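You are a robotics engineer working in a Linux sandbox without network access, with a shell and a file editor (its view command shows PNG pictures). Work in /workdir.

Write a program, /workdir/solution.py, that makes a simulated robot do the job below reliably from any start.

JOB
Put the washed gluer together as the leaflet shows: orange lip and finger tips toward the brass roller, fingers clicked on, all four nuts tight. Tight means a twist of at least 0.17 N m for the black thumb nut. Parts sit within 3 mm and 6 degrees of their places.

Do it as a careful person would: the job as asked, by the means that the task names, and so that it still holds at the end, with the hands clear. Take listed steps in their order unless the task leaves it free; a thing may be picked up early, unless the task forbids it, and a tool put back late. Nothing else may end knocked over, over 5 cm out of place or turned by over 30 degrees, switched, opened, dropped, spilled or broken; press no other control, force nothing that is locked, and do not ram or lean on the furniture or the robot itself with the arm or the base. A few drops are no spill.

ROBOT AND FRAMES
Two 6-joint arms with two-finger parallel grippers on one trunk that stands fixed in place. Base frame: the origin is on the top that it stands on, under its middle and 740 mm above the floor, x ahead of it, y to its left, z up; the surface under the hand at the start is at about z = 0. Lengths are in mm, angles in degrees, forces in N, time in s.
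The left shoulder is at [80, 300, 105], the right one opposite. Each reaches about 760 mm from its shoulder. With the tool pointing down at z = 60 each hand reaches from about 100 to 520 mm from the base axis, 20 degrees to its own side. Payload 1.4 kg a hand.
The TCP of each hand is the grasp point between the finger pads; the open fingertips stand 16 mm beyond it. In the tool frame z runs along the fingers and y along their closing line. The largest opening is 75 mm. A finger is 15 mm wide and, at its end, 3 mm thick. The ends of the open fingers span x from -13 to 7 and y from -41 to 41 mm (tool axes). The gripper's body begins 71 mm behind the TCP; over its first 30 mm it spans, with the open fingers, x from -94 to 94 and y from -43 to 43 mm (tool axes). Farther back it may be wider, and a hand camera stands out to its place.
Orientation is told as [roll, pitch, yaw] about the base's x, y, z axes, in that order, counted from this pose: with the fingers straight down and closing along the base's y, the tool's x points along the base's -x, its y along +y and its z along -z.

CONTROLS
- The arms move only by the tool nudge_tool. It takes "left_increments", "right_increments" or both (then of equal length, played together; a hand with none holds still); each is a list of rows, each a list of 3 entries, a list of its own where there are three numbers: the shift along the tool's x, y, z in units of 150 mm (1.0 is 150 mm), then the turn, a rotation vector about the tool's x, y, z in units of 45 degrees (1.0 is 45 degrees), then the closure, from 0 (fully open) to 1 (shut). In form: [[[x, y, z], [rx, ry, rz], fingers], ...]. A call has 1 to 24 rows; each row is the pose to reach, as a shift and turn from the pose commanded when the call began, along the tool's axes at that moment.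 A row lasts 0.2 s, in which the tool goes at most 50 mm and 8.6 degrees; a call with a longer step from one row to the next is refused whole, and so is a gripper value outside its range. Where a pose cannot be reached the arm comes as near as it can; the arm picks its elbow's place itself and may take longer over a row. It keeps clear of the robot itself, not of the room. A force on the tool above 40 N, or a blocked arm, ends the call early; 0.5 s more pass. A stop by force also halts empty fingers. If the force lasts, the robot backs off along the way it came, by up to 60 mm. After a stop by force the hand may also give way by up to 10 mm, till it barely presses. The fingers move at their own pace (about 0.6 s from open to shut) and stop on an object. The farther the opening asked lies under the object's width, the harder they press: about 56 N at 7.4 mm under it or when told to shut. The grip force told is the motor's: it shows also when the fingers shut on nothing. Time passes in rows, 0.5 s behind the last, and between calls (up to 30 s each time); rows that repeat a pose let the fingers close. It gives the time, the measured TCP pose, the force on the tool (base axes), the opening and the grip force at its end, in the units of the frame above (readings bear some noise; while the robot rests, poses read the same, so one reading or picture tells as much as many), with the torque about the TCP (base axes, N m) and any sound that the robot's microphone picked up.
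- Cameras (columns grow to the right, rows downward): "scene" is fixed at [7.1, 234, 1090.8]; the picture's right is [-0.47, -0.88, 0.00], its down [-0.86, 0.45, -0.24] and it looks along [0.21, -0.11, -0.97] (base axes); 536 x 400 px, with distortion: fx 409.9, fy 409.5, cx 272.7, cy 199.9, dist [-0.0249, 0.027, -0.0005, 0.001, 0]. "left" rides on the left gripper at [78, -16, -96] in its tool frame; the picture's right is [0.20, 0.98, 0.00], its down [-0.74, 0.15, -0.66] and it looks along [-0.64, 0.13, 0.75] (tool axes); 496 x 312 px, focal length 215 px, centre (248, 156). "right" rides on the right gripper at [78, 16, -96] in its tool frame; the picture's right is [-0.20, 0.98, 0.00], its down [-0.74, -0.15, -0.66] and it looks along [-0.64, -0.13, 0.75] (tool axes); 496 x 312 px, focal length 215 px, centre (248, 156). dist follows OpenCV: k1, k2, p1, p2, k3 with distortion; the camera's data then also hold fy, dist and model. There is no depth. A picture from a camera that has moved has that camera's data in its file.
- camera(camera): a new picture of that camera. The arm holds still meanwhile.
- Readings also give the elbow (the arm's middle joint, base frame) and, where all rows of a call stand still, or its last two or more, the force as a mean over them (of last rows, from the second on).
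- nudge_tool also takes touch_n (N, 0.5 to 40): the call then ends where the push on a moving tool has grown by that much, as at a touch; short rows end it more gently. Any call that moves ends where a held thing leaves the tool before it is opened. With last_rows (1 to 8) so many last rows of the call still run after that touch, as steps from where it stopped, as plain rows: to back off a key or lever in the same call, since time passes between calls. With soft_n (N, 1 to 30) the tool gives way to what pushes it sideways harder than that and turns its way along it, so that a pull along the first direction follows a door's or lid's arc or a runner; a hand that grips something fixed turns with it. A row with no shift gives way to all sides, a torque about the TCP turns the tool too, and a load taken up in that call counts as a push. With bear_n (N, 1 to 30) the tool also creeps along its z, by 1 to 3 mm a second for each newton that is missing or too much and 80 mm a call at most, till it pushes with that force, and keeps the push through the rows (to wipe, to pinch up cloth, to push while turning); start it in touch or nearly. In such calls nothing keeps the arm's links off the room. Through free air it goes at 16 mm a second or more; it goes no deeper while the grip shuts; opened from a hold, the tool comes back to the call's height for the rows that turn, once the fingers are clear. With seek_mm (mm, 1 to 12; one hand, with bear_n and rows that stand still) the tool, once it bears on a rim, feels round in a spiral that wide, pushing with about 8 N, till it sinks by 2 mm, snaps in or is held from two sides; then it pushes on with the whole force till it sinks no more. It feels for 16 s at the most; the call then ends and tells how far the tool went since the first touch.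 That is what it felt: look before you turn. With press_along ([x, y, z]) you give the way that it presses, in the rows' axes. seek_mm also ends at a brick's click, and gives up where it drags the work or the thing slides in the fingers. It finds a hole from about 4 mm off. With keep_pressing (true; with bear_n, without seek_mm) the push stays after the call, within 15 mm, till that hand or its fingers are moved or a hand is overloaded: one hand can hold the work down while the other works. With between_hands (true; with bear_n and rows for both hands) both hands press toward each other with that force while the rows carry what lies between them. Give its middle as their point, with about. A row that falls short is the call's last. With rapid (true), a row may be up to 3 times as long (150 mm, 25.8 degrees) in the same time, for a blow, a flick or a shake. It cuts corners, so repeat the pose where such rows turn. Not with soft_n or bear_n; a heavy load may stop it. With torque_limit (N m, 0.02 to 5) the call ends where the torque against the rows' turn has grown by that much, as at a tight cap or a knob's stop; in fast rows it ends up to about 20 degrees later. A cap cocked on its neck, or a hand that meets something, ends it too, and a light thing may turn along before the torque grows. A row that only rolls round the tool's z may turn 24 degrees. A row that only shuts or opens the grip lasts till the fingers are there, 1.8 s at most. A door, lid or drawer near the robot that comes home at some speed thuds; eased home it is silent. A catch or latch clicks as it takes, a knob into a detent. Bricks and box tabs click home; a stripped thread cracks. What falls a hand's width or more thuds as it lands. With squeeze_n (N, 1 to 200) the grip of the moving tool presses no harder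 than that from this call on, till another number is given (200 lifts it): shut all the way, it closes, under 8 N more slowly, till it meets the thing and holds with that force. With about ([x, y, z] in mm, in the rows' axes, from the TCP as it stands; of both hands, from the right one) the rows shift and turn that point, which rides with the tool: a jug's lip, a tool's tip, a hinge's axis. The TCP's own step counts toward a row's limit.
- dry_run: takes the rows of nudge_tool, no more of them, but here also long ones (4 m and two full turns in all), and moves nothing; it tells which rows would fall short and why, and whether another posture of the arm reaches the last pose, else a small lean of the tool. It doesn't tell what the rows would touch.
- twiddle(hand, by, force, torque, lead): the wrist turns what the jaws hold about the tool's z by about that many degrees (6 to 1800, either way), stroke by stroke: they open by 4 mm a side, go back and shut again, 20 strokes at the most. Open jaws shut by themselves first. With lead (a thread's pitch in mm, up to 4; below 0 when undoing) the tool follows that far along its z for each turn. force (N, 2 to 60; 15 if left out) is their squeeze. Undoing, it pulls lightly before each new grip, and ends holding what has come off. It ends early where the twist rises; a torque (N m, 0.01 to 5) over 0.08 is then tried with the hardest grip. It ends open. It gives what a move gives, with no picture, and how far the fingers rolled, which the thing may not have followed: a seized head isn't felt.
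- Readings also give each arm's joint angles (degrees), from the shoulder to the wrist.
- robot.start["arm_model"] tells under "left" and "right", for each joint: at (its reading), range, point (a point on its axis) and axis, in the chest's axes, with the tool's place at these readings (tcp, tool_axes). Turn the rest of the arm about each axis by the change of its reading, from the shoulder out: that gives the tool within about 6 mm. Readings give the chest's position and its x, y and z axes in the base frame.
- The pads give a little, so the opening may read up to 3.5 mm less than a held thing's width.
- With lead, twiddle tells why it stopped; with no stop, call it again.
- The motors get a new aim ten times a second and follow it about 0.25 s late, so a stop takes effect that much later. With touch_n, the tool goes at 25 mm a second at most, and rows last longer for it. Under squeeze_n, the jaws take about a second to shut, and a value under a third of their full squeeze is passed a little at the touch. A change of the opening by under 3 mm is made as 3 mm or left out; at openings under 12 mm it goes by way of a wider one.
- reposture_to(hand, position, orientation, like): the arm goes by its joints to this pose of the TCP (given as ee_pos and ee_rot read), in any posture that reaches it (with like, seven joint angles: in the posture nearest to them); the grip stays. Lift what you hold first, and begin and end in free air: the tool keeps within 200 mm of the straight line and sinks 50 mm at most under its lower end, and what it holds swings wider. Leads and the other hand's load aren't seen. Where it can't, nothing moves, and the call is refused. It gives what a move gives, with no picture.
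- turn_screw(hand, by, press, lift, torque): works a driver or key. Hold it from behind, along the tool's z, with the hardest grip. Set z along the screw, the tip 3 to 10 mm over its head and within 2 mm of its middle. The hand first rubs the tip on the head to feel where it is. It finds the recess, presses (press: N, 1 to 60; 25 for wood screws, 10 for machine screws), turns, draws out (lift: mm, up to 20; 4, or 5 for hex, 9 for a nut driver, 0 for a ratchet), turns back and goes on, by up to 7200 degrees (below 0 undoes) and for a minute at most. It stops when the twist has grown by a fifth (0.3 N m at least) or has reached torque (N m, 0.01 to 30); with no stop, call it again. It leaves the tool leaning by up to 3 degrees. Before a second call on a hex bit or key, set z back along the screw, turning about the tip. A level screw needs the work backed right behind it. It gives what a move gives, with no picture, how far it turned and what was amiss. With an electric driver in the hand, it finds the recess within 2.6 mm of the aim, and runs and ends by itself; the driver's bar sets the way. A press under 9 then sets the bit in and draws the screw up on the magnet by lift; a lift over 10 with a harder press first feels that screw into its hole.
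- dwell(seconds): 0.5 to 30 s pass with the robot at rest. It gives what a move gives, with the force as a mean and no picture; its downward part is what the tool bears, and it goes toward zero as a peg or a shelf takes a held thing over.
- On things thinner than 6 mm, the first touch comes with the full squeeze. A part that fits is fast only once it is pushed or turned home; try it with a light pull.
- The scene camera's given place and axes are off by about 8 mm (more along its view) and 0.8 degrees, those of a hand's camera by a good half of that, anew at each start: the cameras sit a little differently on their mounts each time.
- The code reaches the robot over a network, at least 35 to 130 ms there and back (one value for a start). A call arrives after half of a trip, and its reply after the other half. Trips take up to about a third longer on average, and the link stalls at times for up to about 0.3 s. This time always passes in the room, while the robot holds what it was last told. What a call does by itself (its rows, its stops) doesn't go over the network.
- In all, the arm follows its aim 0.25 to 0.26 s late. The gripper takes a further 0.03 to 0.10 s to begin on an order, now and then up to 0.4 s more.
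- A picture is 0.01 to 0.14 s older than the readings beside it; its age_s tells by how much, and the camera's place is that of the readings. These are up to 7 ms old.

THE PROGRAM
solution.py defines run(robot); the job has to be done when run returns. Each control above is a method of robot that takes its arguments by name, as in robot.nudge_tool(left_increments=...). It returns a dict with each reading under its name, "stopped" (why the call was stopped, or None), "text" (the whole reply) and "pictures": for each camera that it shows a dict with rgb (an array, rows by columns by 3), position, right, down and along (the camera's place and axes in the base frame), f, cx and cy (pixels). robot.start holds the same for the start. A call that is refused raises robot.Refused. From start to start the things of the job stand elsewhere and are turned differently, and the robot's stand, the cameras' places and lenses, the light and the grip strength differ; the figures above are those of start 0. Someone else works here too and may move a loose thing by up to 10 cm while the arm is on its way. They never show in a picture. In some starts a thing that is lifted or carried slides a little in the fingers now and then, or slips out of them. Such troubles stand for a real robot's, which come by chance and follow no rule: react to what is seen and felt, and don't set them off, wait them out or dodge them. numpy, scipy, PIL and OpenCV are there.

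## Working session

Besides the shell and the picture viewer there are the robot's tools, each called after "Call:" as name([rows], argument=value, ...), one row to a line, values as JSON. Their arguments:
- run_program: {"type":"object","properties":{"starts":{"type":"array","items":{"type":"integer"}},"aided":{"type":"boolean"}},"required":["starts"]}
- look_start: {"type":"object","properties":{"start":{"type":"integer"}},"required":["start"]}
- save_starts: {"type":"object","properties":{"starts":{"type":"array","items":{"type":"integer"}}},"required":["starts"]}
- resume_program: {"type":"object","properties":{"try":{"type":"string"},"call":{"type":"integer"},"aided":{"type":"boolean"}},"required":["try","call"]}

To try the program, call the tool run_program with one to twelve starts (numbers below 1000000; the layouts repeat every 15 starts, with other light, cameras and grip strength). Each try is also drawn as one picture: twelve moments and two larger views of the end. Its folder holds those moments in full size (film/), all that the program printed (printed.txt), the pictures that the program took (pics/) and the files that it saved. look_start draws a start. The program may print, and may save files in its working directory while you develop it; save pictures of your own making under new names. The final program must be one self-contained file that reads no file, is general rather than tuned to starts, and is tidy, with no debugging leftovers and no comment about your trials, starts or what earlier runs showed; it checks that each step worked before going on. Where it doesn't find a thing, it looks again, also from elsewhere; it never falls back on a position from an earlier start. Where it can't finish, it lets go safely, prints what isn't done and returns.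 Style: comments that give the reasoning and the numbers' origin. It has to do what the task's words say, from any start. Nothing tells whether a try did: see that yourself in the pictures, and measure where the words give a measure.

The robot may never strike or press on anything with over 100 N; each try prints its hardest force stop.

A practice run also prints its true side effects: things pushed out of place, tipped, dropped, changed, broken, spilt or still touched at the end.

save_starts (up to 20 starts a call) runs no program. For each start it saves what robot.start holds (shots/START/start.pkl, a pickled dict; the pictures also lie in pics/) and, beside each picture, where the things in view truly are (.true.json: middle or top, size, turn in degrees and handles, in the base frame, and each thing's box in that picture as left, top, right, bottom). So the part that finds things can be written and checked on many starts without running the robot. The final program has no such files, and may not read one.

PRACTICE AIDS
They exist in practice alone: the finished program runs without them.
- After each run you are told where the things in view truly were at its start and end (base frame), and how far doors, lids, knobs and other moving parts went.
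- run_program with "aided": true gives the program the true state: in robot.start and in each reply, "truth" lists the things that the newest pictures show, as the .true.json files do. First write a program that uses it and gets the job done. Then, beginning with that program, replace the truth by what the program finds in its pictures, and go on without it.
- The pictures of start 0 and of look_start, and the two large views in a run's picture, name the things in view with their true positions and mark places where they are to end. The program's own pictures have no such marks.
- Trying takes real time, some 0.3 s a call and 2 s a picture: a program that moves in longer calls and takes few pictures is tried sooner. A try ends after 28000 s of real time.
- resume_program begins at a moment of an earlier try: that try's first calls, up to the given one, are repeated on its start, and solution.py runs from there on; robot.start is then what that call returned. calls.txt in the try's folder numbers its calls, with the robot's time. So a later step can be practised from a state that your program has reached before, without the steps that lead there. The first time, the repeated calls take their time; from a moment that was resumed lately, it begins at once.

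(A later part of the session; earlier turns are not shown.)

```bash
cd /workdir && cat src/p1_shapes.py src/p2_vision.py
```

```text
# ---------------------------------------------------------------------------------------------
# Shapes
# ---------------------------------------------------------------------------------------------

class Shape:
    """A union of convex solids, with sample points on its edges and faces."""

    def __init__(self, step):
        self.step = step  # spacing of the edge samples
        self.solids = []  # (planes, centre, radius)
        self.corners_by_solid = []
        self.rods = []  # cylinders, whose side edges depend on the viewpoint
        self.edges = []  # rows of point, tangent, flag for edges that count even on a flat face
        self.faces = []  # rows of point, normal

    def line(self, a, b, always=True):
        a, b = np.array(a, float), np.array(b, float)
        length = norm(b - a)
        if length > 1.5:
            n = max(1, round(length / self.step))
            for share in (np.arange(n) + 0.5) / n:
                self.edges.append(np.r_[a + share * (b - a), (b - a) / length, always])

    def ring(self, centre, radius, axis=2):
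        u, v = np.eye(3)[(axis + 1) % 3], np.eye(3)[(axis + 2) % 3]
        for t in np.linspace(0, 2 * np.pi, max(12, int(2 * np.pi * radius / self.step)), endpoint=False):
            c, s = np.cos(t), np.sin(t)
            self.edges.append(np.r_[centre + radius * (c * u + s * v), c * v - s * u, 1])

    def solid(self, corners, edges=True):
        corners = np.array(corners, float)
        self.corners_by_solid.append(corners)
        hull = ConvexHull(corners)
        planes = hull.equations
        centre = corners.mean(0)
        distinct = np.unique(planes.round(4), axis=0, return_index=True)[1]
        self.solids.append((planes[distinct], centre, norm(corners - centre, axis=1).max()))
        spread = np.random.default_rng(0)
        for i, triangle in enumerate(hull.simplices):
            a, b, c = corners[triangle]
            count = int(norm(np.cross(b - a, c - a)) / (4 * self.step ** 2) + spread.random())
            for weights in spread.dirichlet([1.5] * 3, count):
                self.faces.append(np.r_[weights @ corners[triangle], planes[i, :3]])
            for j in hull.neighbors[i]:
                if edges and j > i and planes[i, :3] @ planes[j, :3] < 0.95:
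                    self.line(*corners[np.intersect1d(triangle, hull.simplices[j])], always=False)

    def box(self, xs, ys, zs, edges=True):
        self.solid([(x, y, z) for x in xs for y in ys for z in zs], edges)

    def prism(self, outline_xz, ys):
        self.solid([(x, y, z) for x, z in outline_xz for y in ys])

    def rod(self, start, end, radius, rings=(True, True)):
        start, end = np.array(start, float), np.array(end, float)
        axis = int(np.argmax(abs(end - start)))
        t = np.arange(16) * np.pi / 8
        rim = radius * np.roll(np.c_[0 * t, np.cos(t), np.sin(t)], axis, axis=1)
        self.solid(np.vstack([start + rim, end + rim]), edges=False)
        self.rods.append((start, end, radius))
        for centre, drawn in zip((start, end), rings):
            if drawn:
                self.ring(centre, radius, axis)

    def done(self, keep=None):
        """Drops the seams between the solids, and the edge points that `keep` rejects."""
        edges, faces = np.array(self.edges).reshape(-1, 7), np.array(self.faces)
        self.corners = np.vstack(self.corners_by_solid)
        self.centre = (self.corners.min(0) + self.corners.max(0)) / 2
        self.half = self.corners.max(0) - self.centre
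        self.radius = norm(self.corners - self.centre, axis=1).max()
        self.faces = faces[self.distance(faces[:, :3] + 0.1 * faces[:, 3:]) > 0]
        self.skin = np.vstack([edges[:, :3], self.faces[:, :3]])
        # Around a seam, half of a small circle lies inside the material.
        u = np.cross(edges[:, 3:6], [0.31, 0.57, 0.76])
        u /= norm(u, axis=1, keepdims=True)
        v = np.cross(edges[:, 3:6], u)
        inside = sum(self.distance(edges[:, :3] + 0.2 * (u * np.cos(t) + v * np.sin(t))) < 0
                     for t in (np.arange(24) + 0.37) * np.pi / 12)
        real = ((abs(inside - 12) > 1) | (edges[:, 6] > 0)) & (inside < 23)
        if keep:
            real &= keep(*edges[:, :3].T)
        self.edges = edges[real, :6]
        return self

    def distance(self, points, far=10.0):
        """A lower bound of the points' distance from the shape, negative inside, at most `far`."""
        result = np.full(len(points), far)
        close = np.flatnonzero((abs(points - self.centre) < self.half + far).all(1))
        for planes, centre, radius in self.solids if len(close) else ():
            near = close[((points[close] - centre) ** 2).sum(1) < (radius + far) ** 2]
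            if len(near):
                result[near] = np.minimum(result[near], (points[near] @ planes[:, :3].T + planes[:, 3]).max(1))
        return result

    def hides(self, eye, points, grow=-0.08):
        """Which points the shape, thickened by `grow`, hides from the eye."""
        rays = points - eye
        units = rays / norm(rays, axis=1, keepdims=True)
        hidden = np.zeros(len(points), bool)
        for planes, centre, radius in self.solids:
            to_centre = centre - eye
            near = to_centre @ to_centre - (units @ to_centre) ** 2 < (radius + 2 * abs(grow)) ** 2
            near &= ~hidden
            if near.any():
                rate = rays[near] @ planes[:, :3].T + 1e-12
                t = -(planes[:, :3] @ eye + planes[:, 3] - grow) / rate
                hidden[near] = np.where(rate < 0, t, 0).max(1) < np.where(rate > 0, t, 1).min(1).clip(max=1)
        return hidden

    def outline(self, eye):
        """The edge samples (point, tangent) that can be seen from the eye."""
        rows = [self.edges]
        for start, end, radius in self.rods:
            length = norm(end - start)
            axis = (end - start) / length
            out = eye - start - (eye - start) @ axis * axis
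            if norm(out) > 1.05 * radius:
                n = max(1, int(length / self.step))
                line = start + np.outer((np.arange(n) + 0.5) / n, end - start)
                c, out = radius / norm(out), out / norm(out)
                for side in (1, -1):
                    offset = radius * (c * out + side * np.sqrt(1 - c * c) * np.cross(axis, out))
                    rows.append(np.c_[line + offset, np.tile(axis, (n, 1))])
        rows = np.vstack(rows)
        return rows[~self.hides(eye, rows[:, :3])]


# The measures below were taken from close pictures of the kit. Every part has its origin at the
# middle of its underside (the rollers on their axis), and the frame's axes once it is in place:
# y along the rollers, x from the wiper bar toward the peg bar.
BASE_TOP, SILL, NOTCH_FLOOR, PILLAR_TOP, POST_TOP, STUD_TOP = 14.1, 25.8, 43.8, 62.9, 89.8, 109.9
CHEEK_Y, STUD_X, NOTCH_X, PILLAR_X, PILLAR_Y, PEG_PITCH = 90.0, 28.0, 50.0, -66.0, 72.0, 43.5
SIGNS = (1, -1)


def frame_shape():
    s = Shape(3.0)
    s.box((-99, 74), (-113.8, 113.8), (0, BASE_TOP))
    for a in SIGNS:
        ys = (a * 85, a * 94.9)
        s.box((-67.9, 67.9), ys, (BASE_TOP, SILL))
        s.box((-29.8, 29.8), (a * 74.8, a * 78.6), (BASE_TOP, 17.7))  # ribs round the pan
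        s.rod((PILLAR_X, a * PILLAR_Y, BASE_TOP), (PILLAR_X, a * PILLAR_Y, PILLAR_TOP), 7)
        s.rod((PILLAR_X, a * PILLAR_Y, PILLAR_TOP), (PILLAR_X, a * PILLAR_Y, 70), 2.8, (True, False))
        for b in SIGNS:
            s.box((b * 38.6, b * 42.4), (a * 40, a * 70), (BASE_TOP, 17.7))
            s.box((b * 37.9, b * 67.9), ys, (SILL, NOTCH_FLOOR))
            for outline in ([(15.1, SILL), (37.9, SILL), (37.9, POST_TOP), (17.5, POST_TOP), (15.1, 85.8)],
                            [(37.9, NOTCH_FLOOR), (44.6, NOTCH_FLOOR), (44.6, 54.4), (42.7, 57.7), (37.9, 57.7)],
                            [(67.9, NOTCH_FLOOR), (55.4, NOTCH_FLOOR), (55.4, 54.4), (57.3, 57.7), (67.9, 57.7)]):
                s.prism([(b * x, z) for x, z in outline], ys)
            s.rod((b * STUD_X, a * CHEEK_Y, POST_TOP), (b * STUD_X, a * CHEEK_Y, STUD_TOP), 2.85)
    return s.done(lambda x, y, z: z > 1)  # the foot's edge drowns in its shadow


def bearing_shape(floor, height):
    s = Shape(1.5)
    s.box((-14.7, 14.7), (-9.5, 9.5), (0, floor))
    for a in SIGNS:
        s.prism([(a * 5.4, floor), (a * 14.7, floor), (a * 14.7, height), (a * 7.5, height),
                 (a * 5.4, height - 3.2)], (-9.5, 9.5))
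        for b in SIGNS:
            s.box((a * 14.7, a * 19), (b * 5.4, b * 9.5), (0, height))
    return s.done()


def finger_shape():
    s = Shape(1.2)
    s.box((-8.9, 8.9), (-6.9, 6.9), (0, 13.7))
    s.prism([(-8.9, 0.5), (-8.9, 6.4), (-34, 3.2), (-34, 1.5)], (-3, 3))
    s.ring((0, 0, 13.7), 3.15)
    return s.done(lambda x, y, z: (x > -9) | (z > 2.5))


def bar_shape(with_lip):
    s = Shape(2.0)
    s.box((-7.9, 7.9), (-84.2, 84.2), (0, 16))
    for a in SIGNS:
        s.box((-4.9, 4.9), (a * 84.2, a * 98), (3, 13))
    if with_lip:
        s.prism([(7.9, 4.2), (7.9, 8.2), (29.9, 5.4), (29.9, 4.2)], (-63.7, 63.7))
    else:
        for y in (-PEG_PITCH, 0, PEG_PITCH):
            s.rod((0, y, 16), (0, y, 22), 2.35)
    # The steel's sides mirror what lies round them, so only the upper edges show.
    return s.done(lambda x, y, z: (z > 12.9) | ((x > 8) & (z > 5)))


def cap_shape():
    s = Shape(1.5)
    s.box((-39, 39), (-8.9, 8.9), (0, 9.5))
    for a in SIGNS:
        s.ring((a * STUD_X, 0, 9.5), 3.45)
    return s.done()


def nut_shape():
    s = Shape(1.2)
    s.rod((0, 0, 0), (0, 0, 12.8), 12.2)
    s.ring((0, 0, 12.8), 3.0)
    return s.done()


def plate_shape():
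    s = Shape(2.0)
    s.box((-28, 28), (-82, 82), (0, 4))
    for a in SIGNS:
        s.box((-28, 28), (a * 61.3, a * 64.3), (4, 14))
        s.ring((0, a * PILLAR_Y, 4), 3.35)
    return s.done(lambda x, y, z: z > 3.9)


def pan_shape():
    s = Shape(2.5)
    s.box((-38, 38), (-74, 74), (0, 2), edges=False)
    for a in SIGNS:
        s.box((a * 36, a * 38), (-74, 74), (0, 24), edges=False)
        s.box((-38, 38), (a * 72, a * 74), (0, 24), edges=False)
        for inset in (-0.1, 2.1):  # the rim's two edges, short of the round corners
            s.line((a * (38 - inset), -67, 24.1), (a * (38 - inset), 67, 24.1))
            s.line((-31, a * (74 - inset), 24.1), (31, a * (74 - inset), 24.1))
    return s.done()


def roller_shape(radius, shoulder):
    s = Shape(2.0)
    s.rod((0, -65.8, 0), (0, 65.8, 0), radius)
    for a in SIGNS:
        s.rod((0, a * 65.8, 0), (0, a * 80, 0), shoulder)
        s.rod((0, a * 80, 0), (0, a * 100, 0), 5)
    return s.done()


def cradle_shape():
    """The two forks in which a roller lies at the start, in the roller's axes."""
    s = Shape(3.0)
    for a in SIGNS:
        s.box((-16, 16), (a * 69, a * 80), (-25, 5))
    return s.done()


def leaflet_shape():
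    """The leaflet's board, which leans back by 30 degrees from the middle of its foot."""
    s = Shape(12.0)
    s.prism([(0, 0), (190, 0), (165, 286)], (-214, 214))
    return s.done()


def jaw_shape():
    """One gripper finger in the tool's axes, with y counted from its pad."""
    s = Shape(1.5)
    sections = [[(x0, y0, z), (7, y0, z), (7, y1, z), (x0, y1, z)] for z, x0, y0, y1 in (
        (16, -3.8, 0, 2.5), (6, -13.6, 0.1, 4.6), (-8, -26.7, 0.85, 6.9), (-25, -42, 1.9, 13.6),
        (-45, -60, 3.1, 22.2), (-62, -85, 4, 29))]
    for lower, upper in zip(sections, sections[1:]):
        s.solid(lower + upper, edges=False)
        for a, b in zip(lower, upper):
            s.line(a, b)
    for a, b in zip(sections[0], np.roll(sections[0], 1, axis=0)):
        s.line(a, b)
    return s.done(lambda x, y, z: z > -45)


def palm_shape():
    """The racks and rails behind the fingers."""
    s = Shape(4.0)
    s.box((-94, 8), (-60, 60), (-100, -61))
    return s.done()


def wrist_shape():
    """The camera on its stalk and the wrist's motors, generously."""
    s = Shape(6.0)
    s.box((8, 95), (-32, 32), (-120, -78))
    s.box((-85, 8), (-40, 40), (-230, -100))
    return s.done()


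def post_shape(radius, height):
    s = Shape(6.0)
    s.rod((0, 0, 0), (0, 0, height), radius)
    return s.done()


FRAME, JAW, PALM, WRIST = frame_shape(), jaw_shape(), palm_shape(), wrist_shape()


def jaw_poses(opening):
    return [shift(y=opening / 2), shift(y=-opening / 2) @ np.diag([1.0, -1, 1, 1])]


def hand_bodies(tool, opening):
    return [(JAW, tool @ jaw) for jaw in jaw_poses(opening)] + [(PALM, tool), (WRIST, tool)]


def clearance(bodies, obstacles, far=10.0):
    """The least distance between two lists of (shape, pose), at most `far`."""
    least = far
    for a, pose_a in bodies:
        back = inv(pose_a)
        for b, pose_b in obstacles:
            b_in_a = back @ pose_b
            # Most pairs are settled by their bounding boxes.
            if (abs(moved(b_in_a, b.centre) - a.centre) < a.half + abs(b_in_a[:3, :3]) @ b.half + far).all():
                least = min(least, a.distance(moved(b_in_a, b.skin), far).min(),
                            b.distance(moved(inv(b_in_a), a.skin), far).min())
    return least


def lowest(bodies):
    return min(moved(pose, shape.corners)[:, 2].min() for shape, pose in bodies)
# ---------------------------------------------------------------------------------------------
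# Fitting shapes to pictures
# ---------------------------------------------------------------------------------------------

def sigmas(position, angle):
    """Uncertainties of a pose, from mm and degrees (one number, or one for each axis)."""
    return np.r_[np.broadcast_to(position, 3), np.radians(np.broadcast_to(angle, 3))]


def grid(reach, step, axes=np.eye(3)[:2]):
    """Offsets within a disc or ball along the given axes."""
    line = np.arange(-(reach // step), reach // step + 1) * step
    points = np.stack(np.meshgrid(*[line] * len(axes)), -1).reshape(-1, len(axes))
    return points[norm(points, axis=1) <= reach] @ axes


class Fit:
    """A fitted pose, the share of the edge samples that lie on an edge, and their number."""

    def __init__(self, pose, share=0.0, count=0, information=None):
        self.pose, self.share, self.count, self.information = pose, share, count, information


class View:
    """A picture with its camera's pose. Poses given to its methods are in the same axes as that."""

    def __init__(self, picture):
        self.rgb = picture["rgb"]
        self.focal = picture["f"]
        self.centre = np.array([picture["cx"], picture["cy"]]) - 0.5  # pixel middles are whole numbers here
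        self.size = np.array(self.rgb.shape[1::-1])
        self.camera = shift(*picture["position"])
        axes = np.c_[picture["right"], picture["down"], picture["along"]]
        self.camera[:3, :3] = Rotation.from_matrix(axes).as_matrix()
        # The gamma lifts the shadows, where much of the dark blue frame lies.
        self.image = cv2.GaussianBlur(255 * (self.rgb / np.float32(255)) ** np.float32(0.7), (0, 0), 0.5)
        self.blockers = []  # (shape, pose in the camera's axes) of what rides with the camera
        self.oriented = None
        # Light and colour cast vary, so colours are told as log ratios to the table's green.
        logs = np.log(cv2.GaussianBlur(self.rgb.astype(np.float32), (0, 0), 0.8) + 3)
        colour = np.dstack([logs[..., 0] - logs[..., 1], logs[..., 2] - logs[..., 1], logs[..., 1]])
        green = colour[(colour[..., 0] < -0.06) & (colour[..., 1] < -0.04) & (colour[..., 2] > 3.8)]
        self.colour = colour - (np.median(green, axis=0) if len(green) else 0)  # redder, bluer, brighter

    def pixels(self, points):
        """Where points in the camera's axes show."""
        return points[:, :2] / np.maximum(points[:, 2:], 1) * self.focal + self.centre

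    def on_plane(self, uv, height=0.0):
        """The points at that height that show at these pixels (far away, if they look level or up)."""
        rays = np.c_[(uv - self.centre) / self.focal, np.ones(len(uv))] @ self.camera[:3, :3].T
        eye = self.camera[:3, 3]
        return eye + rays * (height - eye[2]) / np.minimum(rays[:, 2:], -1e-3)

    def unblocked(self, points, others=(), margin=3):
        """Which points (camera's axes) lie in the picture and are not behind the hand or `others`."""
        uv = self.pixels(points)
        free = (points[:, 2] > 20) & (uv > margin).all(1) & (uv < self.size - 1 - margin).all(1)
        to_camera = inv(self.camera)
        for shape, pose, grow in ([(s, p, 0.7) for s, p in self.blockers]
                                  + [(s, to_camera @ p, 0.3) for s, p in others]):
            if free.any():
                back = inv(pose)
                free[free] = ~shape.hides(back[:3, 3], moved(back, points[free]), grow)
        return free

    def visible_edges(self, shape, pose, others=()):
        local = inv(self.camera) @ pose
        rows = shape.outline(inv(local)[:3, 3])
        return rows[self.unblocked(moved(local, rows[:, :3]), others)]

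    def project_edges(self, rows, pose):
        """Edge samples in the camera's axes, their pixels, and the edges' normals in the picture."""
        local = inv(self.camera) @ pose
        points = moved(local, rows[:, :3])
        uv = self.pixels(points)
        along = self.pixels(points + 0.1 * rows[:, 3:] @ local[:3, :3].T) - uv
        return points, uv, np.c_[-along[:, 1], along[:, 0]] / (norm(along, axis=1, keepdims=True) + 1e-9)

    def nearest_edges(self, uv, normals, reach):
        """How far along each normal the likeliest edge lies (pixels), and its strength (0 to 1)."""
        t = np.arange(-reach - 1, reach + 1.01, 0.5)
        across = uv[:, None] + t[:, None] * normals[:, None]
        profile = 0
        for side in (-1, 0, 1):
            at = (across + side * normals[:, None, ::-1] * [-1, 1]).astype(np.float32)
            profile = profile + cv2.remap(self.image, at, None, cv2.INTER_CUBIC, borderMode=cv2.BORDER_REPLICATE) / 3
        slope = norm(profile[:, 2:] - profile[:, :-2], axis=2)
        before, here, after, t = slope[:, :-2], slope[:, 1:-1], slope[:, 2:], t[2:-2]
        peak = (here > before) & (here >= after) & (here > 4)  # the grain gives slopes of up to 4
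        merit = np.where(peak, np.minimum(here, 25) ** 0.7 * np.exp(-0.5 * (t / (0.6 * reach)) ** 2), 0)
        best = np.arange(len(uv)), merit.argmax(1)
        bend = np.minimum(before[best] - 2 * here[best] + after[best], -1e-6)
        offset = t[best[1]] + 0.25 * (before[best] - after[best]) / bend
        return np.where(peak[best], offset, 0), np.where(peak[best], np.minimum(here[best] / 15, 1), 0)

    def equations(self, rows, pose, anchor, reach):
        """Normal equations for a small move of the shape in the anchor's axes, and the share that fits."""
        points, uv, normals = self.project_edges(rows, pose)
        offset, strength = self.nearest_edges(uv, normals, reach)
        local = inv(self.camera) @ anchor
        rate = self.focal / points[:, 2:] * np.c_[normals, -(normals * points[:, :2]).sum(1) / points[:, 2]]
        rate = rate @ local[:3, :3]
        J = np.c_[rate, np.cross(moved(inv(local), points), rate)]
        # An edge is found to 0.25 px, but neighbouring samples share their errors: each counts as 0.7 px.
        weight = 2 * strength / (1 + (offset / (0.3 * reach + 0.1)) ** 2) ** 2
        return J.T @ (J * weight[:, None]), J.T @ (weight * offset), np.mean((abs(offset) < 0.8) & (strength > 0))

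    def fit(self, shape, pose, sigma, anchor=None, others=(), reaches=(3, 2, 1.5, 1.5), expected=None):
        """Moves the shape's edges onto the picture's, starting from `pose`.

        The shape is thought to lie at `expected`, give or take `sigma` in the anchor's axes.
        """
        expected = pose if expected is None else expected
        anchor = expected if anchor is None else anchor
        prior = np.diag(sigma ** -2.0)
        rows, seen_at = None, None
        for reach in reaches:
            if rows is None or gap(seen_at, pose)[0] > 1.5 or gap(seen_at, pose)[1] > 2:
                rows, seen_at = self.visible_edges(shape, pose, others), pose
            if len(rows) < 8:
                return Fit(pose, information=0 * prior)
            H, g, share = self.equations(rows, pose, anchor, reach)
            strayed = untwist(inv(anchor) @ pose @ inv(expected) @ anchor)
            pose = anchor @ twist(np.linalg.solve(H + prior, g - prior @ strayed)) @ inv(anchor) @ pose
        return Fit(pose, share, len(rows), H)

    def silhouette(self, bodies, grow=0):
        """A mask of the pixels that the bodies cover, widened by `grow` pixels."""
        mask = np.zeros(self.rgb.shape[:2], np.uint8)
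        for shape, pose in bodies:
            local = inv(self.camera) @ pose
            for corners in shape.corners_by_solid:
                points = moved(local, corners)
                points = points[points[:, 2] > 5]
                if len(points) > 2:
                    outline = cv2.convexHull((16 * self.pixels(points)).round().astype(np.int32))
                    cv2.fillConvexPoly(mask, outline, 1, shift=4)
        return cv2.dilate(mask, np.ones((2 * grow + 1,) * 2)) > 0

    def hand_mask(self):
        return self.silhouette([(shape, self.camera @ pose) for shape, pose in self.blockers], 3)

    def edge_maps(self):
        """Edge strength for eight directions; capped, so that no single strong edge rules."""
        if self.oriented is None:
            smooth = cv2.GaussianBlur(self.image, (0, 0), 0.6)
            gx, gy = (cv2.Sobel(smooth, cv2.CV_32F, *d) / 8 for d in ((1, 0), (0, 1)))
            slopes = [norm(gx * np.float32(np.cos(t)) + gy * np.float32(np.sin(t)), axis=2)
                      for t in np.arange(8) * np.pi / 8]
            self.oriented = np.array([cv2.GaussianBlur(np.clip(slopes[k] - slopes[k - 4], 0, 8), (0, 0), 0.8)
                                      for k in range(8)])
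            self.oriented[:, self.hand_mask()] = 1  # neither for nor against
        return self.oriented

    def read_map(self, values, points, outside, *layer):
        """The values of a map where points (camera's axes, in an array of any shape) show."""
        u, v = self.pixels(points.reshape(-1, 3)).round().astype(int).T.reshape((2,) + points.shape[:-1])
        inside = (u >= 0) & (v >= 0) & (u < self.size[0]) & (v < self.size[1])
        return np.where(inside, values[(*layer, v * inside, u * inside)], outside)

    def sweep(self, shape, poses, offsets, paint=None, count=1):
        """Tries each pose at each offset, and gives those at which edges and colour agree best."""
        found, steps = [], (offsets @ self.camera[:3, :3])[:, None]
        for pose in poses:
            local = inv(self.camera) @ pose
            rows = shape.outline(inv(local)[:3, 3])
            points, _, normals = self.project_edges(rows[::1 + len(rows) // 120], pose)
            bins = np.round(np.arctan2(normals[:, 1], normals[:, 0]) / np.pi * 8).astype(int) % 8
            votes = self.read_map(self.edge_maps(), points + steps, 1, bins).mean(1)
            if paint is not None:
                faces = shape.faces[::1 + len(shape.faces) // 60, :3]
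                votes *= 0.2 + self.read_map(paint, moved(local, faces) + steps, 0.5).mean(1)
            found.append((votes.max(), shift(*offsets[votes.argmax()]) @ pose))
        return [pose for _, pose in sorted(found, key=lambda item: -item[0])[:count]]

    def slide(self, shape, poses, reach, others=(), count=1):
        """Shifts each pose across the picture, by up to `reach` pixels, to where the most edges agree."""
        maps = np.pad(self.edge_maps(), ((0, 0), (reach, reach), (reach, reach)), constant_values=1)
        found = []
        for pose in poses:
            rows = self.visible_edges(shape, pose, others)
            if len(rows) < 8:
                continue
            points, uv, normals = self.project_edges(rows[::1 + len(rows) // 400], pose)
            bins = np.round(np.arctan2(normals[:, 1], normals[:, 0]) / np.pi * 8).astype(int) % 8
            votes = sum(maps[k, y:y + 2 * reach + 1, x:x + 2 * reach + 1]
                        for (x, y), k in zip(uv.round().astype(int), bins)) / len(uv)
            y, x = np.unravel_index(votes.argmax(), votes.shape)
            step = np.array([x - reach, y - reach]) / np.mean(1 / points[:, 2]) / self.focal
            found.append((votes[y, x], shift(*self.camera[:3, :2] @ step) @ pose))
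        return [pose for _, pose in sorted(found, key=lambda item: -item[0])[:count]]
```

```bash
cd /workdir && cat src/p4_parts.py src/p5_bench.py
```

```text
# ---------------------------------------------------------------------------------------------
# The parts, and how they are found
# ---------------------------------------------------------------------------------------------

# Ranges of (redder, bluer, brighter) against the table, wide enough for highlights and shade.
BARE = (-0.07, -0.08, -1.2), (0.07, 0.08, 0.6)
STEEL = (0.08, 0.03, -0.6), (0.3, 0.24, 3)
BLACK = (0.07, 0.0, -4), (0.3, 0.3, -0.25)
NYLON = (0.08, -0.09, -0.6), (0.28, 0.11, 3)
BRASS = (0.08, -3, -2), (0.55, -0.22, 3)
BRONZE = (0.2, -3, -2), (0.7, -0.25, 3)
RED = (0.55, -0.25, -3), (3, 0.3, 3)
ORANGE = (0.5, -0.8, -3), (0.9, -0.25, 3)
PAPER = (0.08, -3, -4), (3, 3, 3)


def painted(colour, limits):
    return cv2.inRange(colour.astype(np.float32), *limits) / np.float32(255)


class Kind:
    """A kind of part.

    seats: its places (x, y, z) in the frame's axes
    entry: the height over its seat at which it enters its guides
    hold: where the fingertips may take it (a list of x, y, z), whether they close along "x" or "y", and its width there
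    weight: roughly, as the arm's sag showed it
    period: the turn about the vertical after which it looks and fits the same (0 if it is round)
    rests: the heights at which its origin may lie before it is picked up
    coloured: picks the solids that have the colour, if not all have it
    ledge: for what spans the cheeks, the height over its seat at which its shoulders would catch on them
    aside: how far along x it has to keep off its seat while it comes down past the caps
    """

    def __init__(self, name, shape, colour, seats, entry, hold, weight=0.0, period=180, rests=(0,),
                 coloured=slice(None), ledge=None, aside=0.0):
        self.name, self.shape, self.colour, self.entry, self.weight = name, shape, colour, entry, weight
        self.seats, self.count = [shift(*seat) for seat in seats], len(seats)
        self.tips, self.across, self.width = hold
        self.period, self.rests, self.ledge, self.aside = period, rests, ledge, aside
        self.patch = Shape(3.0)
        for corners in shape.corners_by_solid[coloured]:
            self.patch.solid(corners)
        self.patch.done()

    def turns(self):
        return [turn(yaw=yaw) for yaw in range(0, 360, self.period or 45)]


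def on_cheeks(z):
    return [(0, a * CHEEK_Y, z) for a in SIGNS]


PAN = Kind("glue pan", pan_shape(), STEEL, [(0, 0, BASE_TOP)], 4,
           ([(a * 37, y, 15) for a in SIGNS for y in (-12, 0, 12)], "x", 2), 1.6)
BRASS_ROLLER = Kind("brass roller", roller_shape(20, 7), BRASS, [(0, 0, SILL + 20)], 15, ([(0, 0, -12)], "x", 40), 5.0,
                    rests=(25,), coloured=slice(1), ledge=11.2)
BLACK_ROLLER = Kind("black roller", roller_shape(14, 6), BLACK, [(0, 0, SILL + 54.4)], 13, ([(0, 0, -10)], "x", 28),
                    2.0, rests=(25,), coloured=slice(1), ledge=7.0)
WIPER = Kind("wiper bar", bar_shape(True), ORANGE, [(-NOTCH_X, 0, NOTCH_FLOOR - 3)], 22, ([(0, 0, 9)], "x", 15.8),
             1.2, period=360, coloured=slice(3, 4), ledge=16.9)
PEG_BAR = Kind("peg bar", bar_shape(False), STEEL, [(NOTCH_X, 0, NOTCH_FLOOR - 3)], 17, ([(0, 0, 3)], "x", 15.8),
               1.5, ledge=16.9)
PLATE = Kind("feed plate", plate_shape(), STEEL, [(PILLAR_X, 0, PILLAR_TOP)], 10, ([(0, 0, -1)], "x", 56),
             1.5, rests=(0, 10), aside=-5.0)  # it may lie on a strip
CAP = Kind("red cap", cap_shape(), RED, on_cheeks(POST_TOP), 22.5, ([(x, 0, 1.5) for x in (0, -25, 25)], "y", 17.8))
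BRONZE_BEARING = Kind("bronze bearing", bearing_shape(15, 30), BRONZE, on_cheeks(SILL), 64, ([(0, 0, 12)], "y", 19), 1.0)
NYLON_BEARING = Kind("nylon bearing", bearing_shape(19.4, 32), NYLON, on_cheeks(SILL + 30), 34, ([(0, 0, 12)], "y", 19))
FINGER = Kind("brass finger", finger_shape(), BRASS, [(NOTCH_X, a * PEG_PITCH, NOTCH_FLOOR + 13) for a in (-1, 0, 1)],
              6.5, ([(0, 0, 3)], "y", 13.8), period=360)
NUT = Kind("thumb nut", nut_shape(), BLACK, [(b * STUD_X, a * CHEEK_Y, POST_TOP + 10) for a in SIGNS for b in SIGNS],
           12.5, ([(0, 0, 2)], "y", 24.4), period=0)
# The large ones first: the small ones are not looked for on top of them.
KINDS = PAN, BRASS_ROLLER, BLACK_ROLLER, WIPER, PLATE, PEG_BAR, CAP, BRONZE_BEARING, NYLON_BEARING, FINGER, NUT


class Part:
    def __init__(self, kind, pose):
        self.kind, self.shape = kind, kind.shape
        self.pose = pose  # None while it is held
        self.first_pose = self.taken_from = pose
        self.in_hand = self.grasped = None  # its pose in the tool's axes while it is held, and before any wobble
        self.refused = set()  # grips with which the robot would not go to it
        self.fitted = False  # whether it has been put into the gluer


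class Overhead:
    """The table from straight above, put together from pictures; rows go along x, columns along y."""
    CELL, CORNER, SIZE = 2.0, np.array([40.0, -540.0]), (570, 310)

    def __init__(self, views, height):
        to_table = np.array([[0, self.CELL, self.CORNER[0]], [self.CELL, 0, self.CORNER[1]], [0, 0, height], [0, 0, 1]])
        total, weights = 0, np.full(self.SIZE[::-1], 1e-12)
        for view in views:
            lens = np.array([[view.focal, 0, view.centre[0]], [0, view.focal, view.centre[1]], [0, 0, 1]])
            warp = lens @ inv(view.camera)[:3] @ to_table
            pixels = np.mgrid[:view.size[0], :view.size[1]].T.reshape(-1, 2)
            rays = view.on_plane(pixels, height) - view.camera[:3, 3]
            # The steepest view of a spot rules, since it shows the least of the things' sides.
            weight = (np.maximum(-rays[:, 2], 0) / norm(rays, axis=1)).reshape(view.size[::-1]) ** 12
            weight = (weight * ~view.hand_mask() * (weight > 1e-5)).astype(np.float32)
            flat = cv2.warpPerspective(np.dstack([view.colour, weight]).astype(np.float32), warp, self.SIZE,
                                       flags=cv2.INTER_LINEAR | cv2.WARP_INVERSE_MAP)
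            total, weights = total + flat[..., :3] * flat[..., 3:], weights + flat[..., 3]
        self.colour, self.seen = total / weights[..., None], weights > 1e-6
        self.bare = painted(self.colour, BARE) * self.seen

    def footprint(self, bodies, grow=0.0, corner=CORNER, size=SIZE):
        mask = np.zeros(size[::-1], np.uint8)
        for shape, pose in bodies:
            for corners in shape.corners_by_solid:
                cells = (moved(pose, corners)[:, :2] - corner)[:, ::-1] / self.CELL
                cv2.fillConvexPoly(mask, cv2.convexHull((16 * cells).round().astype(np.int32)), 1, shift=4)
        return cv2.dilate(mask, cv2.getStructuringElement(cv2.MORPH_ELLIPSE, (2 * round(grow / self.CELL) + 1,) * 2))

    def cover(self, values, mask):
        """The mean of the values under a mask, for every place of its middle."""
        return cv2.filter2D(values.astype(np.float32), -1, np.float32(mask / mask.sum()), borderType=cv2.BORDER_CONSTANT)

    def stencil(self, shape, yaw, grow=0.0):
        half = int((norm(shape.corners[:, :2], axis=1).max() + 30) / self.CELL)
        return self.footprint([(shape, turn(yaw=yaw))], grow, -half * self.CELL, (2 * half + 1,) * 2)

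    def peaks(self, scores, yaws, apart, count):
        """The best poses of a stack of score maps, one for each yaw, that lie `apart` from each other."""
        best, poses = np.max(scores, axis=0), []
        for _ in range(count):
            row, column = np.unravel_index(best.argmax(), best.shape)
            if best[row, column] <= 0:
                break
            yaw = yaws[np.argmax([score[row, column] for score in scores])]
            poses.append(shift(*self.CORNER + self.CELL * np.array([row, column])) @ turn(yaw=yaw))
            cv2.circle(best, (int(column), int(row)), int(apart / self.CELL), 0, -1)
        return poses

    def candidates(self, kind, taken):
        """Poses at which the kind's outline is filled with its colour and has none of it round it."""
        paint = painted(self.colour, kind.colour) * self.seen * (1 - self.footprint(taken))
        yaws, scores = range(0, kind.period or 1, 6 if kind.shape.radius > 60 else 15), []
        for yaw in yaws:
            ring = self.stencil(kind.shape, yaw, 14) - self.stencil(kind.shape, yaw, 4)
            inside = self.cover(paint, self.stencil(kind.patch, yaw))
            scores.append((inside - 0.25) * (1.2 + self.cover(self.bare - paint, ring)))
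        return self.peaks(scores, yaws, 20, kind.count + 3)

    def leaflet(self, frame):
        """The pose of the leaflet's board: a straight edge of its width with bare table before it."""
        margin, yaws, scores = Shape(8.0), np.arange(-24, 25, 1.5), []
        margin.box((0, 12), (-212, 212), (0, 1))
        margin.done()
        paper = painted(self.colour, PAPER) * self.seen
        for yaw in yaws:
            inside = self.stencil(margin, yaw)
            before = self.footprint([(margin, turn(yaw=yaw) @ shift(x=-14))], 0, -(len(inside) // 2) * self.CELL, inside.shape)
            scores.append(self.cover(paper, inside) - self.cover(paper, before) - 0.5)
        behind = self.CORNER[0] + self.CELL * np.arange(self.SIZE[1]) > frame[0, 3] + 60
        return self.peaks(np.array(scores) * behind[:, None], yaws, 20, 1)


def clear_views(views, shape, pose, others):
    """The views that show most of a shape, the clearest first."""
    merits = []
    for view in views:
        points = moved(inv(view.camera) @ pose, shape.skin[::1 + len(shape.skin) // 40])
        share = view.unblocked(points, others).mean()
        merits.append((share > 0.4) * share ** 2 / norm(points.mean(0)))
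    return [views[k] for k in np.argsort(merits)[::-1] if merits[k] > 0]


def likeness(view, kind, fit, others=()):
    """How well a fit explains the picture, from 0 to 1: by its edges and by its colour."""
    mask = view.silhouette([(kind.patch, fit.pose)]) & ~view.hand_mask() & ~view.silhouette(others)
    paint = painted(view.colour, kind.colour)[mask]
    return fit.share * (min(1.0, 0.3 + paint.mean()) if len(paint) else 1.0)


def lying(view, kind, guesses, reach, spread, others=()):
    """The best fit of a part that lies flat, within `reach` mm and `spread` degrees of one of the guesses."""
    step = min(10.0, np.degrees(3 / kind.shape.radius))
    yaws = np.arange(-(spread // step), spread // step + 1) * step if kind.period else [0]
    poses = view.sweep(kind.shape, [guess @ turn(yaw=yaw) for guess in guesses for yaw in yaws], grid(reach, 1.5), count=4)
    fits = [view.fit(kind.shape, pose, sigmas((4, 4, 0.5), (0.2, 0.2, 6)), others=others, reaches=(3, 2, 2, 1.5, 1.5))
            for pose in poses]
    for fit in fits:
        fit.likeness = likeness(view, kind, fit)
    return max(fits, key=lambda fit: fit.likeness)


def search(kind, views, taken, screens):
    """The parts of a kind that the views show outside the `taken` bodies: (likeness, pose), the best first."""
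    found, overhead = [], Overhead(views, kind.rests[0] + kind.shape.centre[2])
    for guess in overhead.candidates(kind, taken):
        clear = clear_views(views, kind.shape, raised(guess, kind.rests[0]), screens)[:3]
        small = kind.shape.radius < 35  # too small for the top view to tell its turn
        for rest in kind.rests:
            for first in clear[:2]:
                fit = lying(first, kind, [raised(guess, rest)], 12, kind.period / 2 if small else 8, screens)
                # A look-alike may fit from one side, but not from all.
                fits = [fit] + [lying(view, kind, [fit.pose], 3, 0, screens) for view in clear if view is not first]
                found.append((np.mean([each.likeness for each in fits]), fit.pose))
    kept, covered = [], overhead.footprint(taken)
    for score, pose in sorted(found, key=lambda item: -item[0]):
        own = overhead.footprint([(kind.shape, pose)])
        if (own & covered).sum() < 0.2 * own.sum():
            # The kit's parts lie on the table; look-alikes of other kits stand in their trays.
            ring = (overhead.footprint([(kind.shape, pose)], 24) > own) & overhead.seen
            kept.append((score * min(1.0, 0.7 + overhead.bare[ring].mean()), pose))
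            covered |= own
    return sorted(kept, key=lambda item: -item[0])
# ---------------------------------------------------------------------------------------------
# The bench: what stands where, and how the arms get about
# ---------------------------------------------------------------------------------------------

FOOT, TRUNK, LEAFLET, CRADLE = post_shape(62, 170), post_shape(45, 420), leaflet_shape(), cradle_shape()
CRUISE = 135.0  # clears the studs, the tallest thing of the kit, while the arms are not yet calibrated


class Bench:
    def __init__(self, robot):
        self.robot = robot
        self.arms = [Arm(robot, "left"), Arm(robot, "right")]
        self.frame = None  # the gluer frame's pose
        self.sightings = {}  # for each view, the frame in the tool's axes and a weight matrix
        self.fixtures = [(FOOT, shift(*arm.foot)) for arm in self.arms] + [(TRUNK, np.eye(4))]
        # Until the leaflet is found, the hands keep out of all the room behind the frame.
        self.leaflet = [(LEAFLET, shift(440, y)) for y in (-130, 230)]
        self.parts = []
        self.last_seen = {}  # for each kind, where a part of it went missing
        self.bare = None  # a top view of the table, for finding a spot to put something down

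    def screens(self):
        return self.leaflet + ([] if self.frame is None else [(FRAME, self.frame)])

    def obstacles(self, without=()):
        return self.fixtures + self.screens() + [(part.shape, part.pose) for part in self.parts
                                                 if part.pose is not None and part not in without]

    def assembly(self, but=None):
        return [(part.shape, part.pose) for part in self.parts if part.fitted and part.kind is not but]

    # Getting about

    def bodies(self, arm, tool, opening=None):
        held = [] if arm.held is None else [(arm.held.shape, tool @ arm.held.in_hand)]
        return hand_bodies(tool, arm.opening if opening is None else opening) + held

    def way_is_free(self, arm, a, b, margin):
        """Whether the way by the joints keeps off what is known, and above the loose parts, which may be moved."""
        obstacles = self.obstacles()
        count = int(max(gap(arm.pose_at(a), arm.pose_at(b))[0] / 15, abs(a - b).max() / 5)) + 1
        for k in range(count + 1):
            bodies = self.bodies(arm, arm.pose_at(a + (b - a) * k / count))
            if lowest(bodies) < 42 or clearance(bodies, obstacles, 12.0) < margin:
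                return False
        return True

    def robot_allows(self, arm, path):
        """Asks the robot whether a list of joint angles keeps clear of its own body."""
        path = path[::-(1 + len(path) // 24)][::-1]
        text = self.robot.dry_run(**arm.rows([arm.forward(arm.aim_for(q))[0] for q in path]))["text"]
        note('dry', text[:200]) if "fall short" in text else None  # dbg
        return "fall short" not in text

    def column(self, arm, q):
        """Joint angles from q upward in steps of 15 mm, as far as the arm gets without touching anything."""
        column, obstacles = [q], self.obstacles()
        margin = min(2, clearance(self.bodies(arm, arm.pose_at(q)), obstacles) - 0.5)
        for height in range(15, 215, 15):
            higher = arm.lifted(q, height)
            if higher is None or clearance(self.bodies(arm, arm.pose_at(higher)), obstacles) < margin:
                break
            column.append(higher)
        return column

    def travel(self, arm, q):
        """Takes the arm to these joint angles: up, across at the lowest level that is free, and down."""
        columns = [self.column(arm, end) for end in (arm.goal, q)]
        heights = [np.array([arm.pose_at(each)[2, 3] for each in column]) for column in columns]
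        levels = {tuple(min(len(z) - 1, int((z < level).sum())) for z in heights) for level in range(0, 420, 15)}
        # Beside a tall thing there may be no way with 12 mm to spare; then the highest way is the safest.
        ways = [(level, 12) for level in sorted(levels)] + [(level, 0.4) for level in sorted(levels)[:-5:-1]]
        for (i, j), margin in ways:
            up, down = columns[0][:i + 1], columns[1][j::-1]
            if self.way_is_free(arm, up[-1], down[0], margin):
                across = arm.eased(up[-1], down[0])
                if self.robot_allows(arm, up + across + down):
                    if not arm.aim_known:
                        arm.follow(up)
                        arm.renew_aim()
                        up = up[-1:]
                    return arm.follow(up[1:] + across + down[1:])
        raise Trouble("there is no free way")

    def viewpoint(self, arm, point, distance, yaws=(0, 45, -45, 90, -90), leans=(0, 10, 20, 30, 40), floor=60):
        """Joint angles that show a point in the half of the picture that the fingers leave free."""
        in_tool = moved(arm.mount, np.array([0, -0.27, 0.96]) * distance)
        obstacles = self.obstacles()
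        for yaw in yaws:
            for lean in leans:
                tool = shift(*point) @ tool_pose((0, 0, 0), arm.bearing_of(point) + yaw, lean) @ shift(*-in_tool)
                q, bodies = arm.joints_for(tool, spare=4), self.bodies(arm, tool)
                if q is not None and lowest(bodies) > floor and clearance(bodies, obstacles, 15.0) >= 15:
                    return q
        return None

    def look_from(self, arm, q):
        """A picture taken at these joint angles, or None if the arm cannot get there."""
        if q is None:
            return None
        try:
            self.travel(arm, q)
        except Trouble:
            return None
        return arm.picture()

    def look_at(self, arm, point, distance, **limits):
        return self.look_from(arm, self.viewpoint(arm, point, distance, **limits))

    def park(self, arm):
        q = arm.joints_for(tool_pose(arm.foot + [250, arm.sign * 60, 185], arm.sign * 14, 15))
        if abs(q - arm.goal).max() > 5:
            self.travel(arm, q)

    def make_room(self, arm):
        for other in self.arms:
            if other is not arm:
                self.park(other)

    # Calibration

    def adjust(self):
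        """Refines the arms' errors and the frame's pose so that they explain all sightings of the frame."""
        # Joints are off by degrees, links and feet by millimetres; the frame lies flat on the table.
        spread = np.r_[np.radians([2.0] * 6), sigmas((1.5, 0.7, 1.5), 0.3), sigmas((2, 2, 4), (0.5, 0.7, 0.5))]
        prior = np.r_[spread, spread, 1e3, 1e3, 1e3] ** -2.0
        for _ in range(3):
            H, g = np.diag(prior), -prior * np.r_[self.arms[0].errors, self.arms[1].errors, 0, 0, 0]
            for view, (seen, weight) in self.sightings.items():
                arm = view.arm
                back, J = inv(arm.pose_at(view.q)), np.zeros((6, 39))
                first = 18 * self.arms.index(arm)
                J[:, first:first + 18] = np.c_[arm.forward(view.q + arm.offsets)[1], np.eye(6),
                                               adjoint(back @ shift(*arm.foot))]
                J[:, 36:] = -adjoint(back @ self.frame)[:, [0, 1, 5]]
                error = untwist(back @ self.frame @ inv(seen))
                weight = weight / (1 + error @ weight @ error / 100)
                H, g = H + J.T @ weight @ J, g + J.T @ weight @ error
            step = np.linalg.solve(H, g)
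            for k, arm in enumerate(self.arms):
                arm.set_errors(arm.errors + step[18 * k:18 * k + 18])
            self.frame = self.frame @ twist([step[36], step[37], 0, 0, 0, step[38]])

    def sight_frame(self, view, guesses, tilts=(0,), reach=20):
        """Looks for the frame round the guesses, allowing for a camera that is off by the tilts."""
        view.arm.mount_camera(view)
        self.sightings.pop(view, None)
        best = Fit(None)
        for guess in guesses:
            poses = [about(view.tool[:3, 3], turn(a, b)) @ guess @ turn(yaw=yaw)
                     for a in tilts for b in tilts for yaw in tilts]
            for pose in view.slide(FRAME, poses, reach, count=4):
                fit = view.fit(FRAME, pose, sigmas(15, 5), view.tool, reaches=(8, 8, 6, 6, 5, 4, 3, 2, 1.5, 1.5))
                if fit.count > 200 and fit.share > best.share:
                    best = fit
            if best.share > 0.8:
                break
        note('frame', view.arm.side, best.share, best.count, '' if self.frame is None or best.pose is None else untwist(inv(self.frame) @ best.pose) * U)  # dbg
        if best.share < 0.7:  # a wrong place gives about 0.6, the right one 0.85
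            return False
        if self.frame is None:
            self.frame = shift(*best.pose[:2, 3]) @ turn(yaw=yaw_of(best.pose))
        noise = inv(best.information + np.diag(sigmas(20, 10) ** -2.0)) + np.diag(sigmas(0.3, 0.08) ** 2)
        self.sightings[view] = inv(view.tool) @ best.pose, inv(noise)
        return True

    def calibrate(self, arm):
        """Looks at the frame from many postures, which shows the errors of the arm's readings."""
        unsure = (-5, 0, 5), 36
        for point in ((330, 0, 0), (330, 150, 0), (330, -150, 0)):
            view = self.look_at(arm, point if self.frame is None else self.frame[:3, 3], 330, floor=CRUISE)
            if view is not None:
                arm.calibrate_camera()
                arm.mount_camera(view)
                if self.sight_frame(view, frame_guesses(view) if self.frame is None else [self.frame], *unsure):
                    break
        else:
            raise Trouble("the frame was not found")
        views = [view]
        for x, y, distance, yaw, lean in ((0, 40, 300, 45, 10), (-30, 60, 270, 85, 0), (0, 0, 260, 20, 35),
                                          (30, -20, 260, -10, 10), (0, 0, 300, -45, 15), (-40, 50, 280, -85, 0),
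                                          (-20, -40, 270, -60, 30), (0, 70, 260, 0, 0)):
            self.adjust()
            view = self.look_at(arm, moved(self.frame, (x, arm.sign * y, 20)), distance, yaws=(yaw, 0.6 * yaw),
                                leans=range(lean, 45, 8), floor=CRUISE - 10)
            if view is not None:
                views.append(view)
                self.sight_frame(view, [self.frame]) or self.sight_frame(view, [self.frame], *unsure)
        self.adjust()
        return views

    def survey(self, arm):
        """Pictures of the table in a fan round the arm's foot; each shows a strip 170 mm wide and 500 mm long."""
        views = []
        for bearing in (50, 30, 10, -10, -30, -48, -65):
            yaw = arm.sign * bearing
            for radius in (270, 245, 220):  # an offset of the wrist's joint may shorten the reach
                place = arm.foot + moved(turn(yaw=yaw), (radius, 0, 160))
                q = arm.joints_for(tool_pose(place, yaw - arm.sign * 90, -10), spare=2)
                view = self.look_from(arm, q)
                if view is not None:
                    views.append(view)
                    break
        return views

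    def begin(self):
        """Calibrates the arms, and finds the leaflet and the parts in the pictures taken on the way."""
        for arm in self.arms:
            arm.follow(arm.eased(arm.goal, arm.lifted(arm.goal, 70)))
            arm.renew_aim()
        views = []
        for arm in self.arms:
            views += self.calibrate(arm) + self.survey(arm)
            self.park(arm)
        for _ in range(2):  # now that the errors are roughly known, a wrong first fit can be put right
            for view in views:
                self.sight_frame(view, [self.frame], reach=8)
            self.adjust()
        for view in views:
            view.arm.mount_camera(view)
        note('errors', *[arm.errors * np.r_[[57.3] * 6, U, U] for arm in self.arms], untwist(self.frame) * U)  # dbg
        self.bare = Overhead(views, 0)
        self.leaflet = [(LEAFLET, pose) for pose in self.bare.leaflet(self.frame)] or self.leaflet
        for kind in KINDS:
            self.take_stock(kind, views)
        self.fixtures += [(CRADLE, part.pose) for part in self.parts if part.kind in (BRASS_ROLLER, BLACK_ROLLER)]

    # Finding the parts

    def missing(self, kind):
        return kind.count - sum(part.kind is kind for part in self.parts)

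    def lose(self, part, pose):
        self.parts.remove(part)
        self.last_seen[part.kind] = pose[:3, 3]

    def take_stock(self, kind, views):
        """Adds those parts of a kind that the views show and that are not yet known."""
        taken = [body for body in self.obstacles() if body[0] is not CRADLE]
        found = search(kind, views, taken, self.screens())
        note('stock', kind.name, *[f'{s:.2f}@{p[0, 3]:.0f},{p[1, 3]:.0f},{p[2, 3]:.0f},{yaw_of(p):.0f}' for s, p in found[:self.missing(kind) + 1]])  # dbg
        self.parts += [Part(kind, pose) for score, pose in found[:self.missing(kind)] if score > 0.55]

    def look_round(self, kind, point):
        """Looks for missing parts of a kind near a point, and failing that on the whole table."""
        views = []
        for arm in sorted(self.arms, key=lambda arm: norm(point[:2] - arm.foot[:2])):
            self.make_room(arm)
            for dx, dy in ((0, 0), (-70, 0), (70, 0), (0, -80), (0, 80)):
                view = self.look_at(arm, np.array([point[0] + dx, point[1] + dy, 0]), 270, leans=(-10, 0, 10, 20, 30))
                views += [view] if view else []
            if len(views) > 2:
                break
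        if views:
            self.take_stock(kind, views)
        if self.missing(kind):
            views = []
            for arm in self.arms:
                self.make_room(arm)
                views += self.survey(arm)
            self.take_stock(kind, views)


def frame_guesses(view):
    """Poses round the largest blue patch on the table, the likeliest first."""
    redder, bluer, _ = view.colour.transpose(2, 0, 1)
    mask = cv2.morphologyEx(((bluer > 0.22) & (redder < 0.05)).astype(np.uint8), cv2.MORPH_OPEN, np.ones((5, 5)))
    points = view.on_plane(np.argwhere(mask)[:, ::-1], BASE_TOP)
    points = points[norm(points, axis=1) < 560]
    if len(points) < 2000:
        return []
    x, y, _ = np.percentile(points, (5, 95), axis=0).mean(0)
    offsets = [(dx, dy, yaw) for dx in range(-60, 61, 20) for dy in range(-60, 61, 20) for yaw in range(-30, 31, 10)]
    offsets.sort(key=lambda o: np.hypot(o[0], o[1]) + 3 * abs(o[2]))
    return [shift(x + dx, y + dy) @ turn(yaw=yaw) for dx, dy, yaw in offsets[:60]]
```

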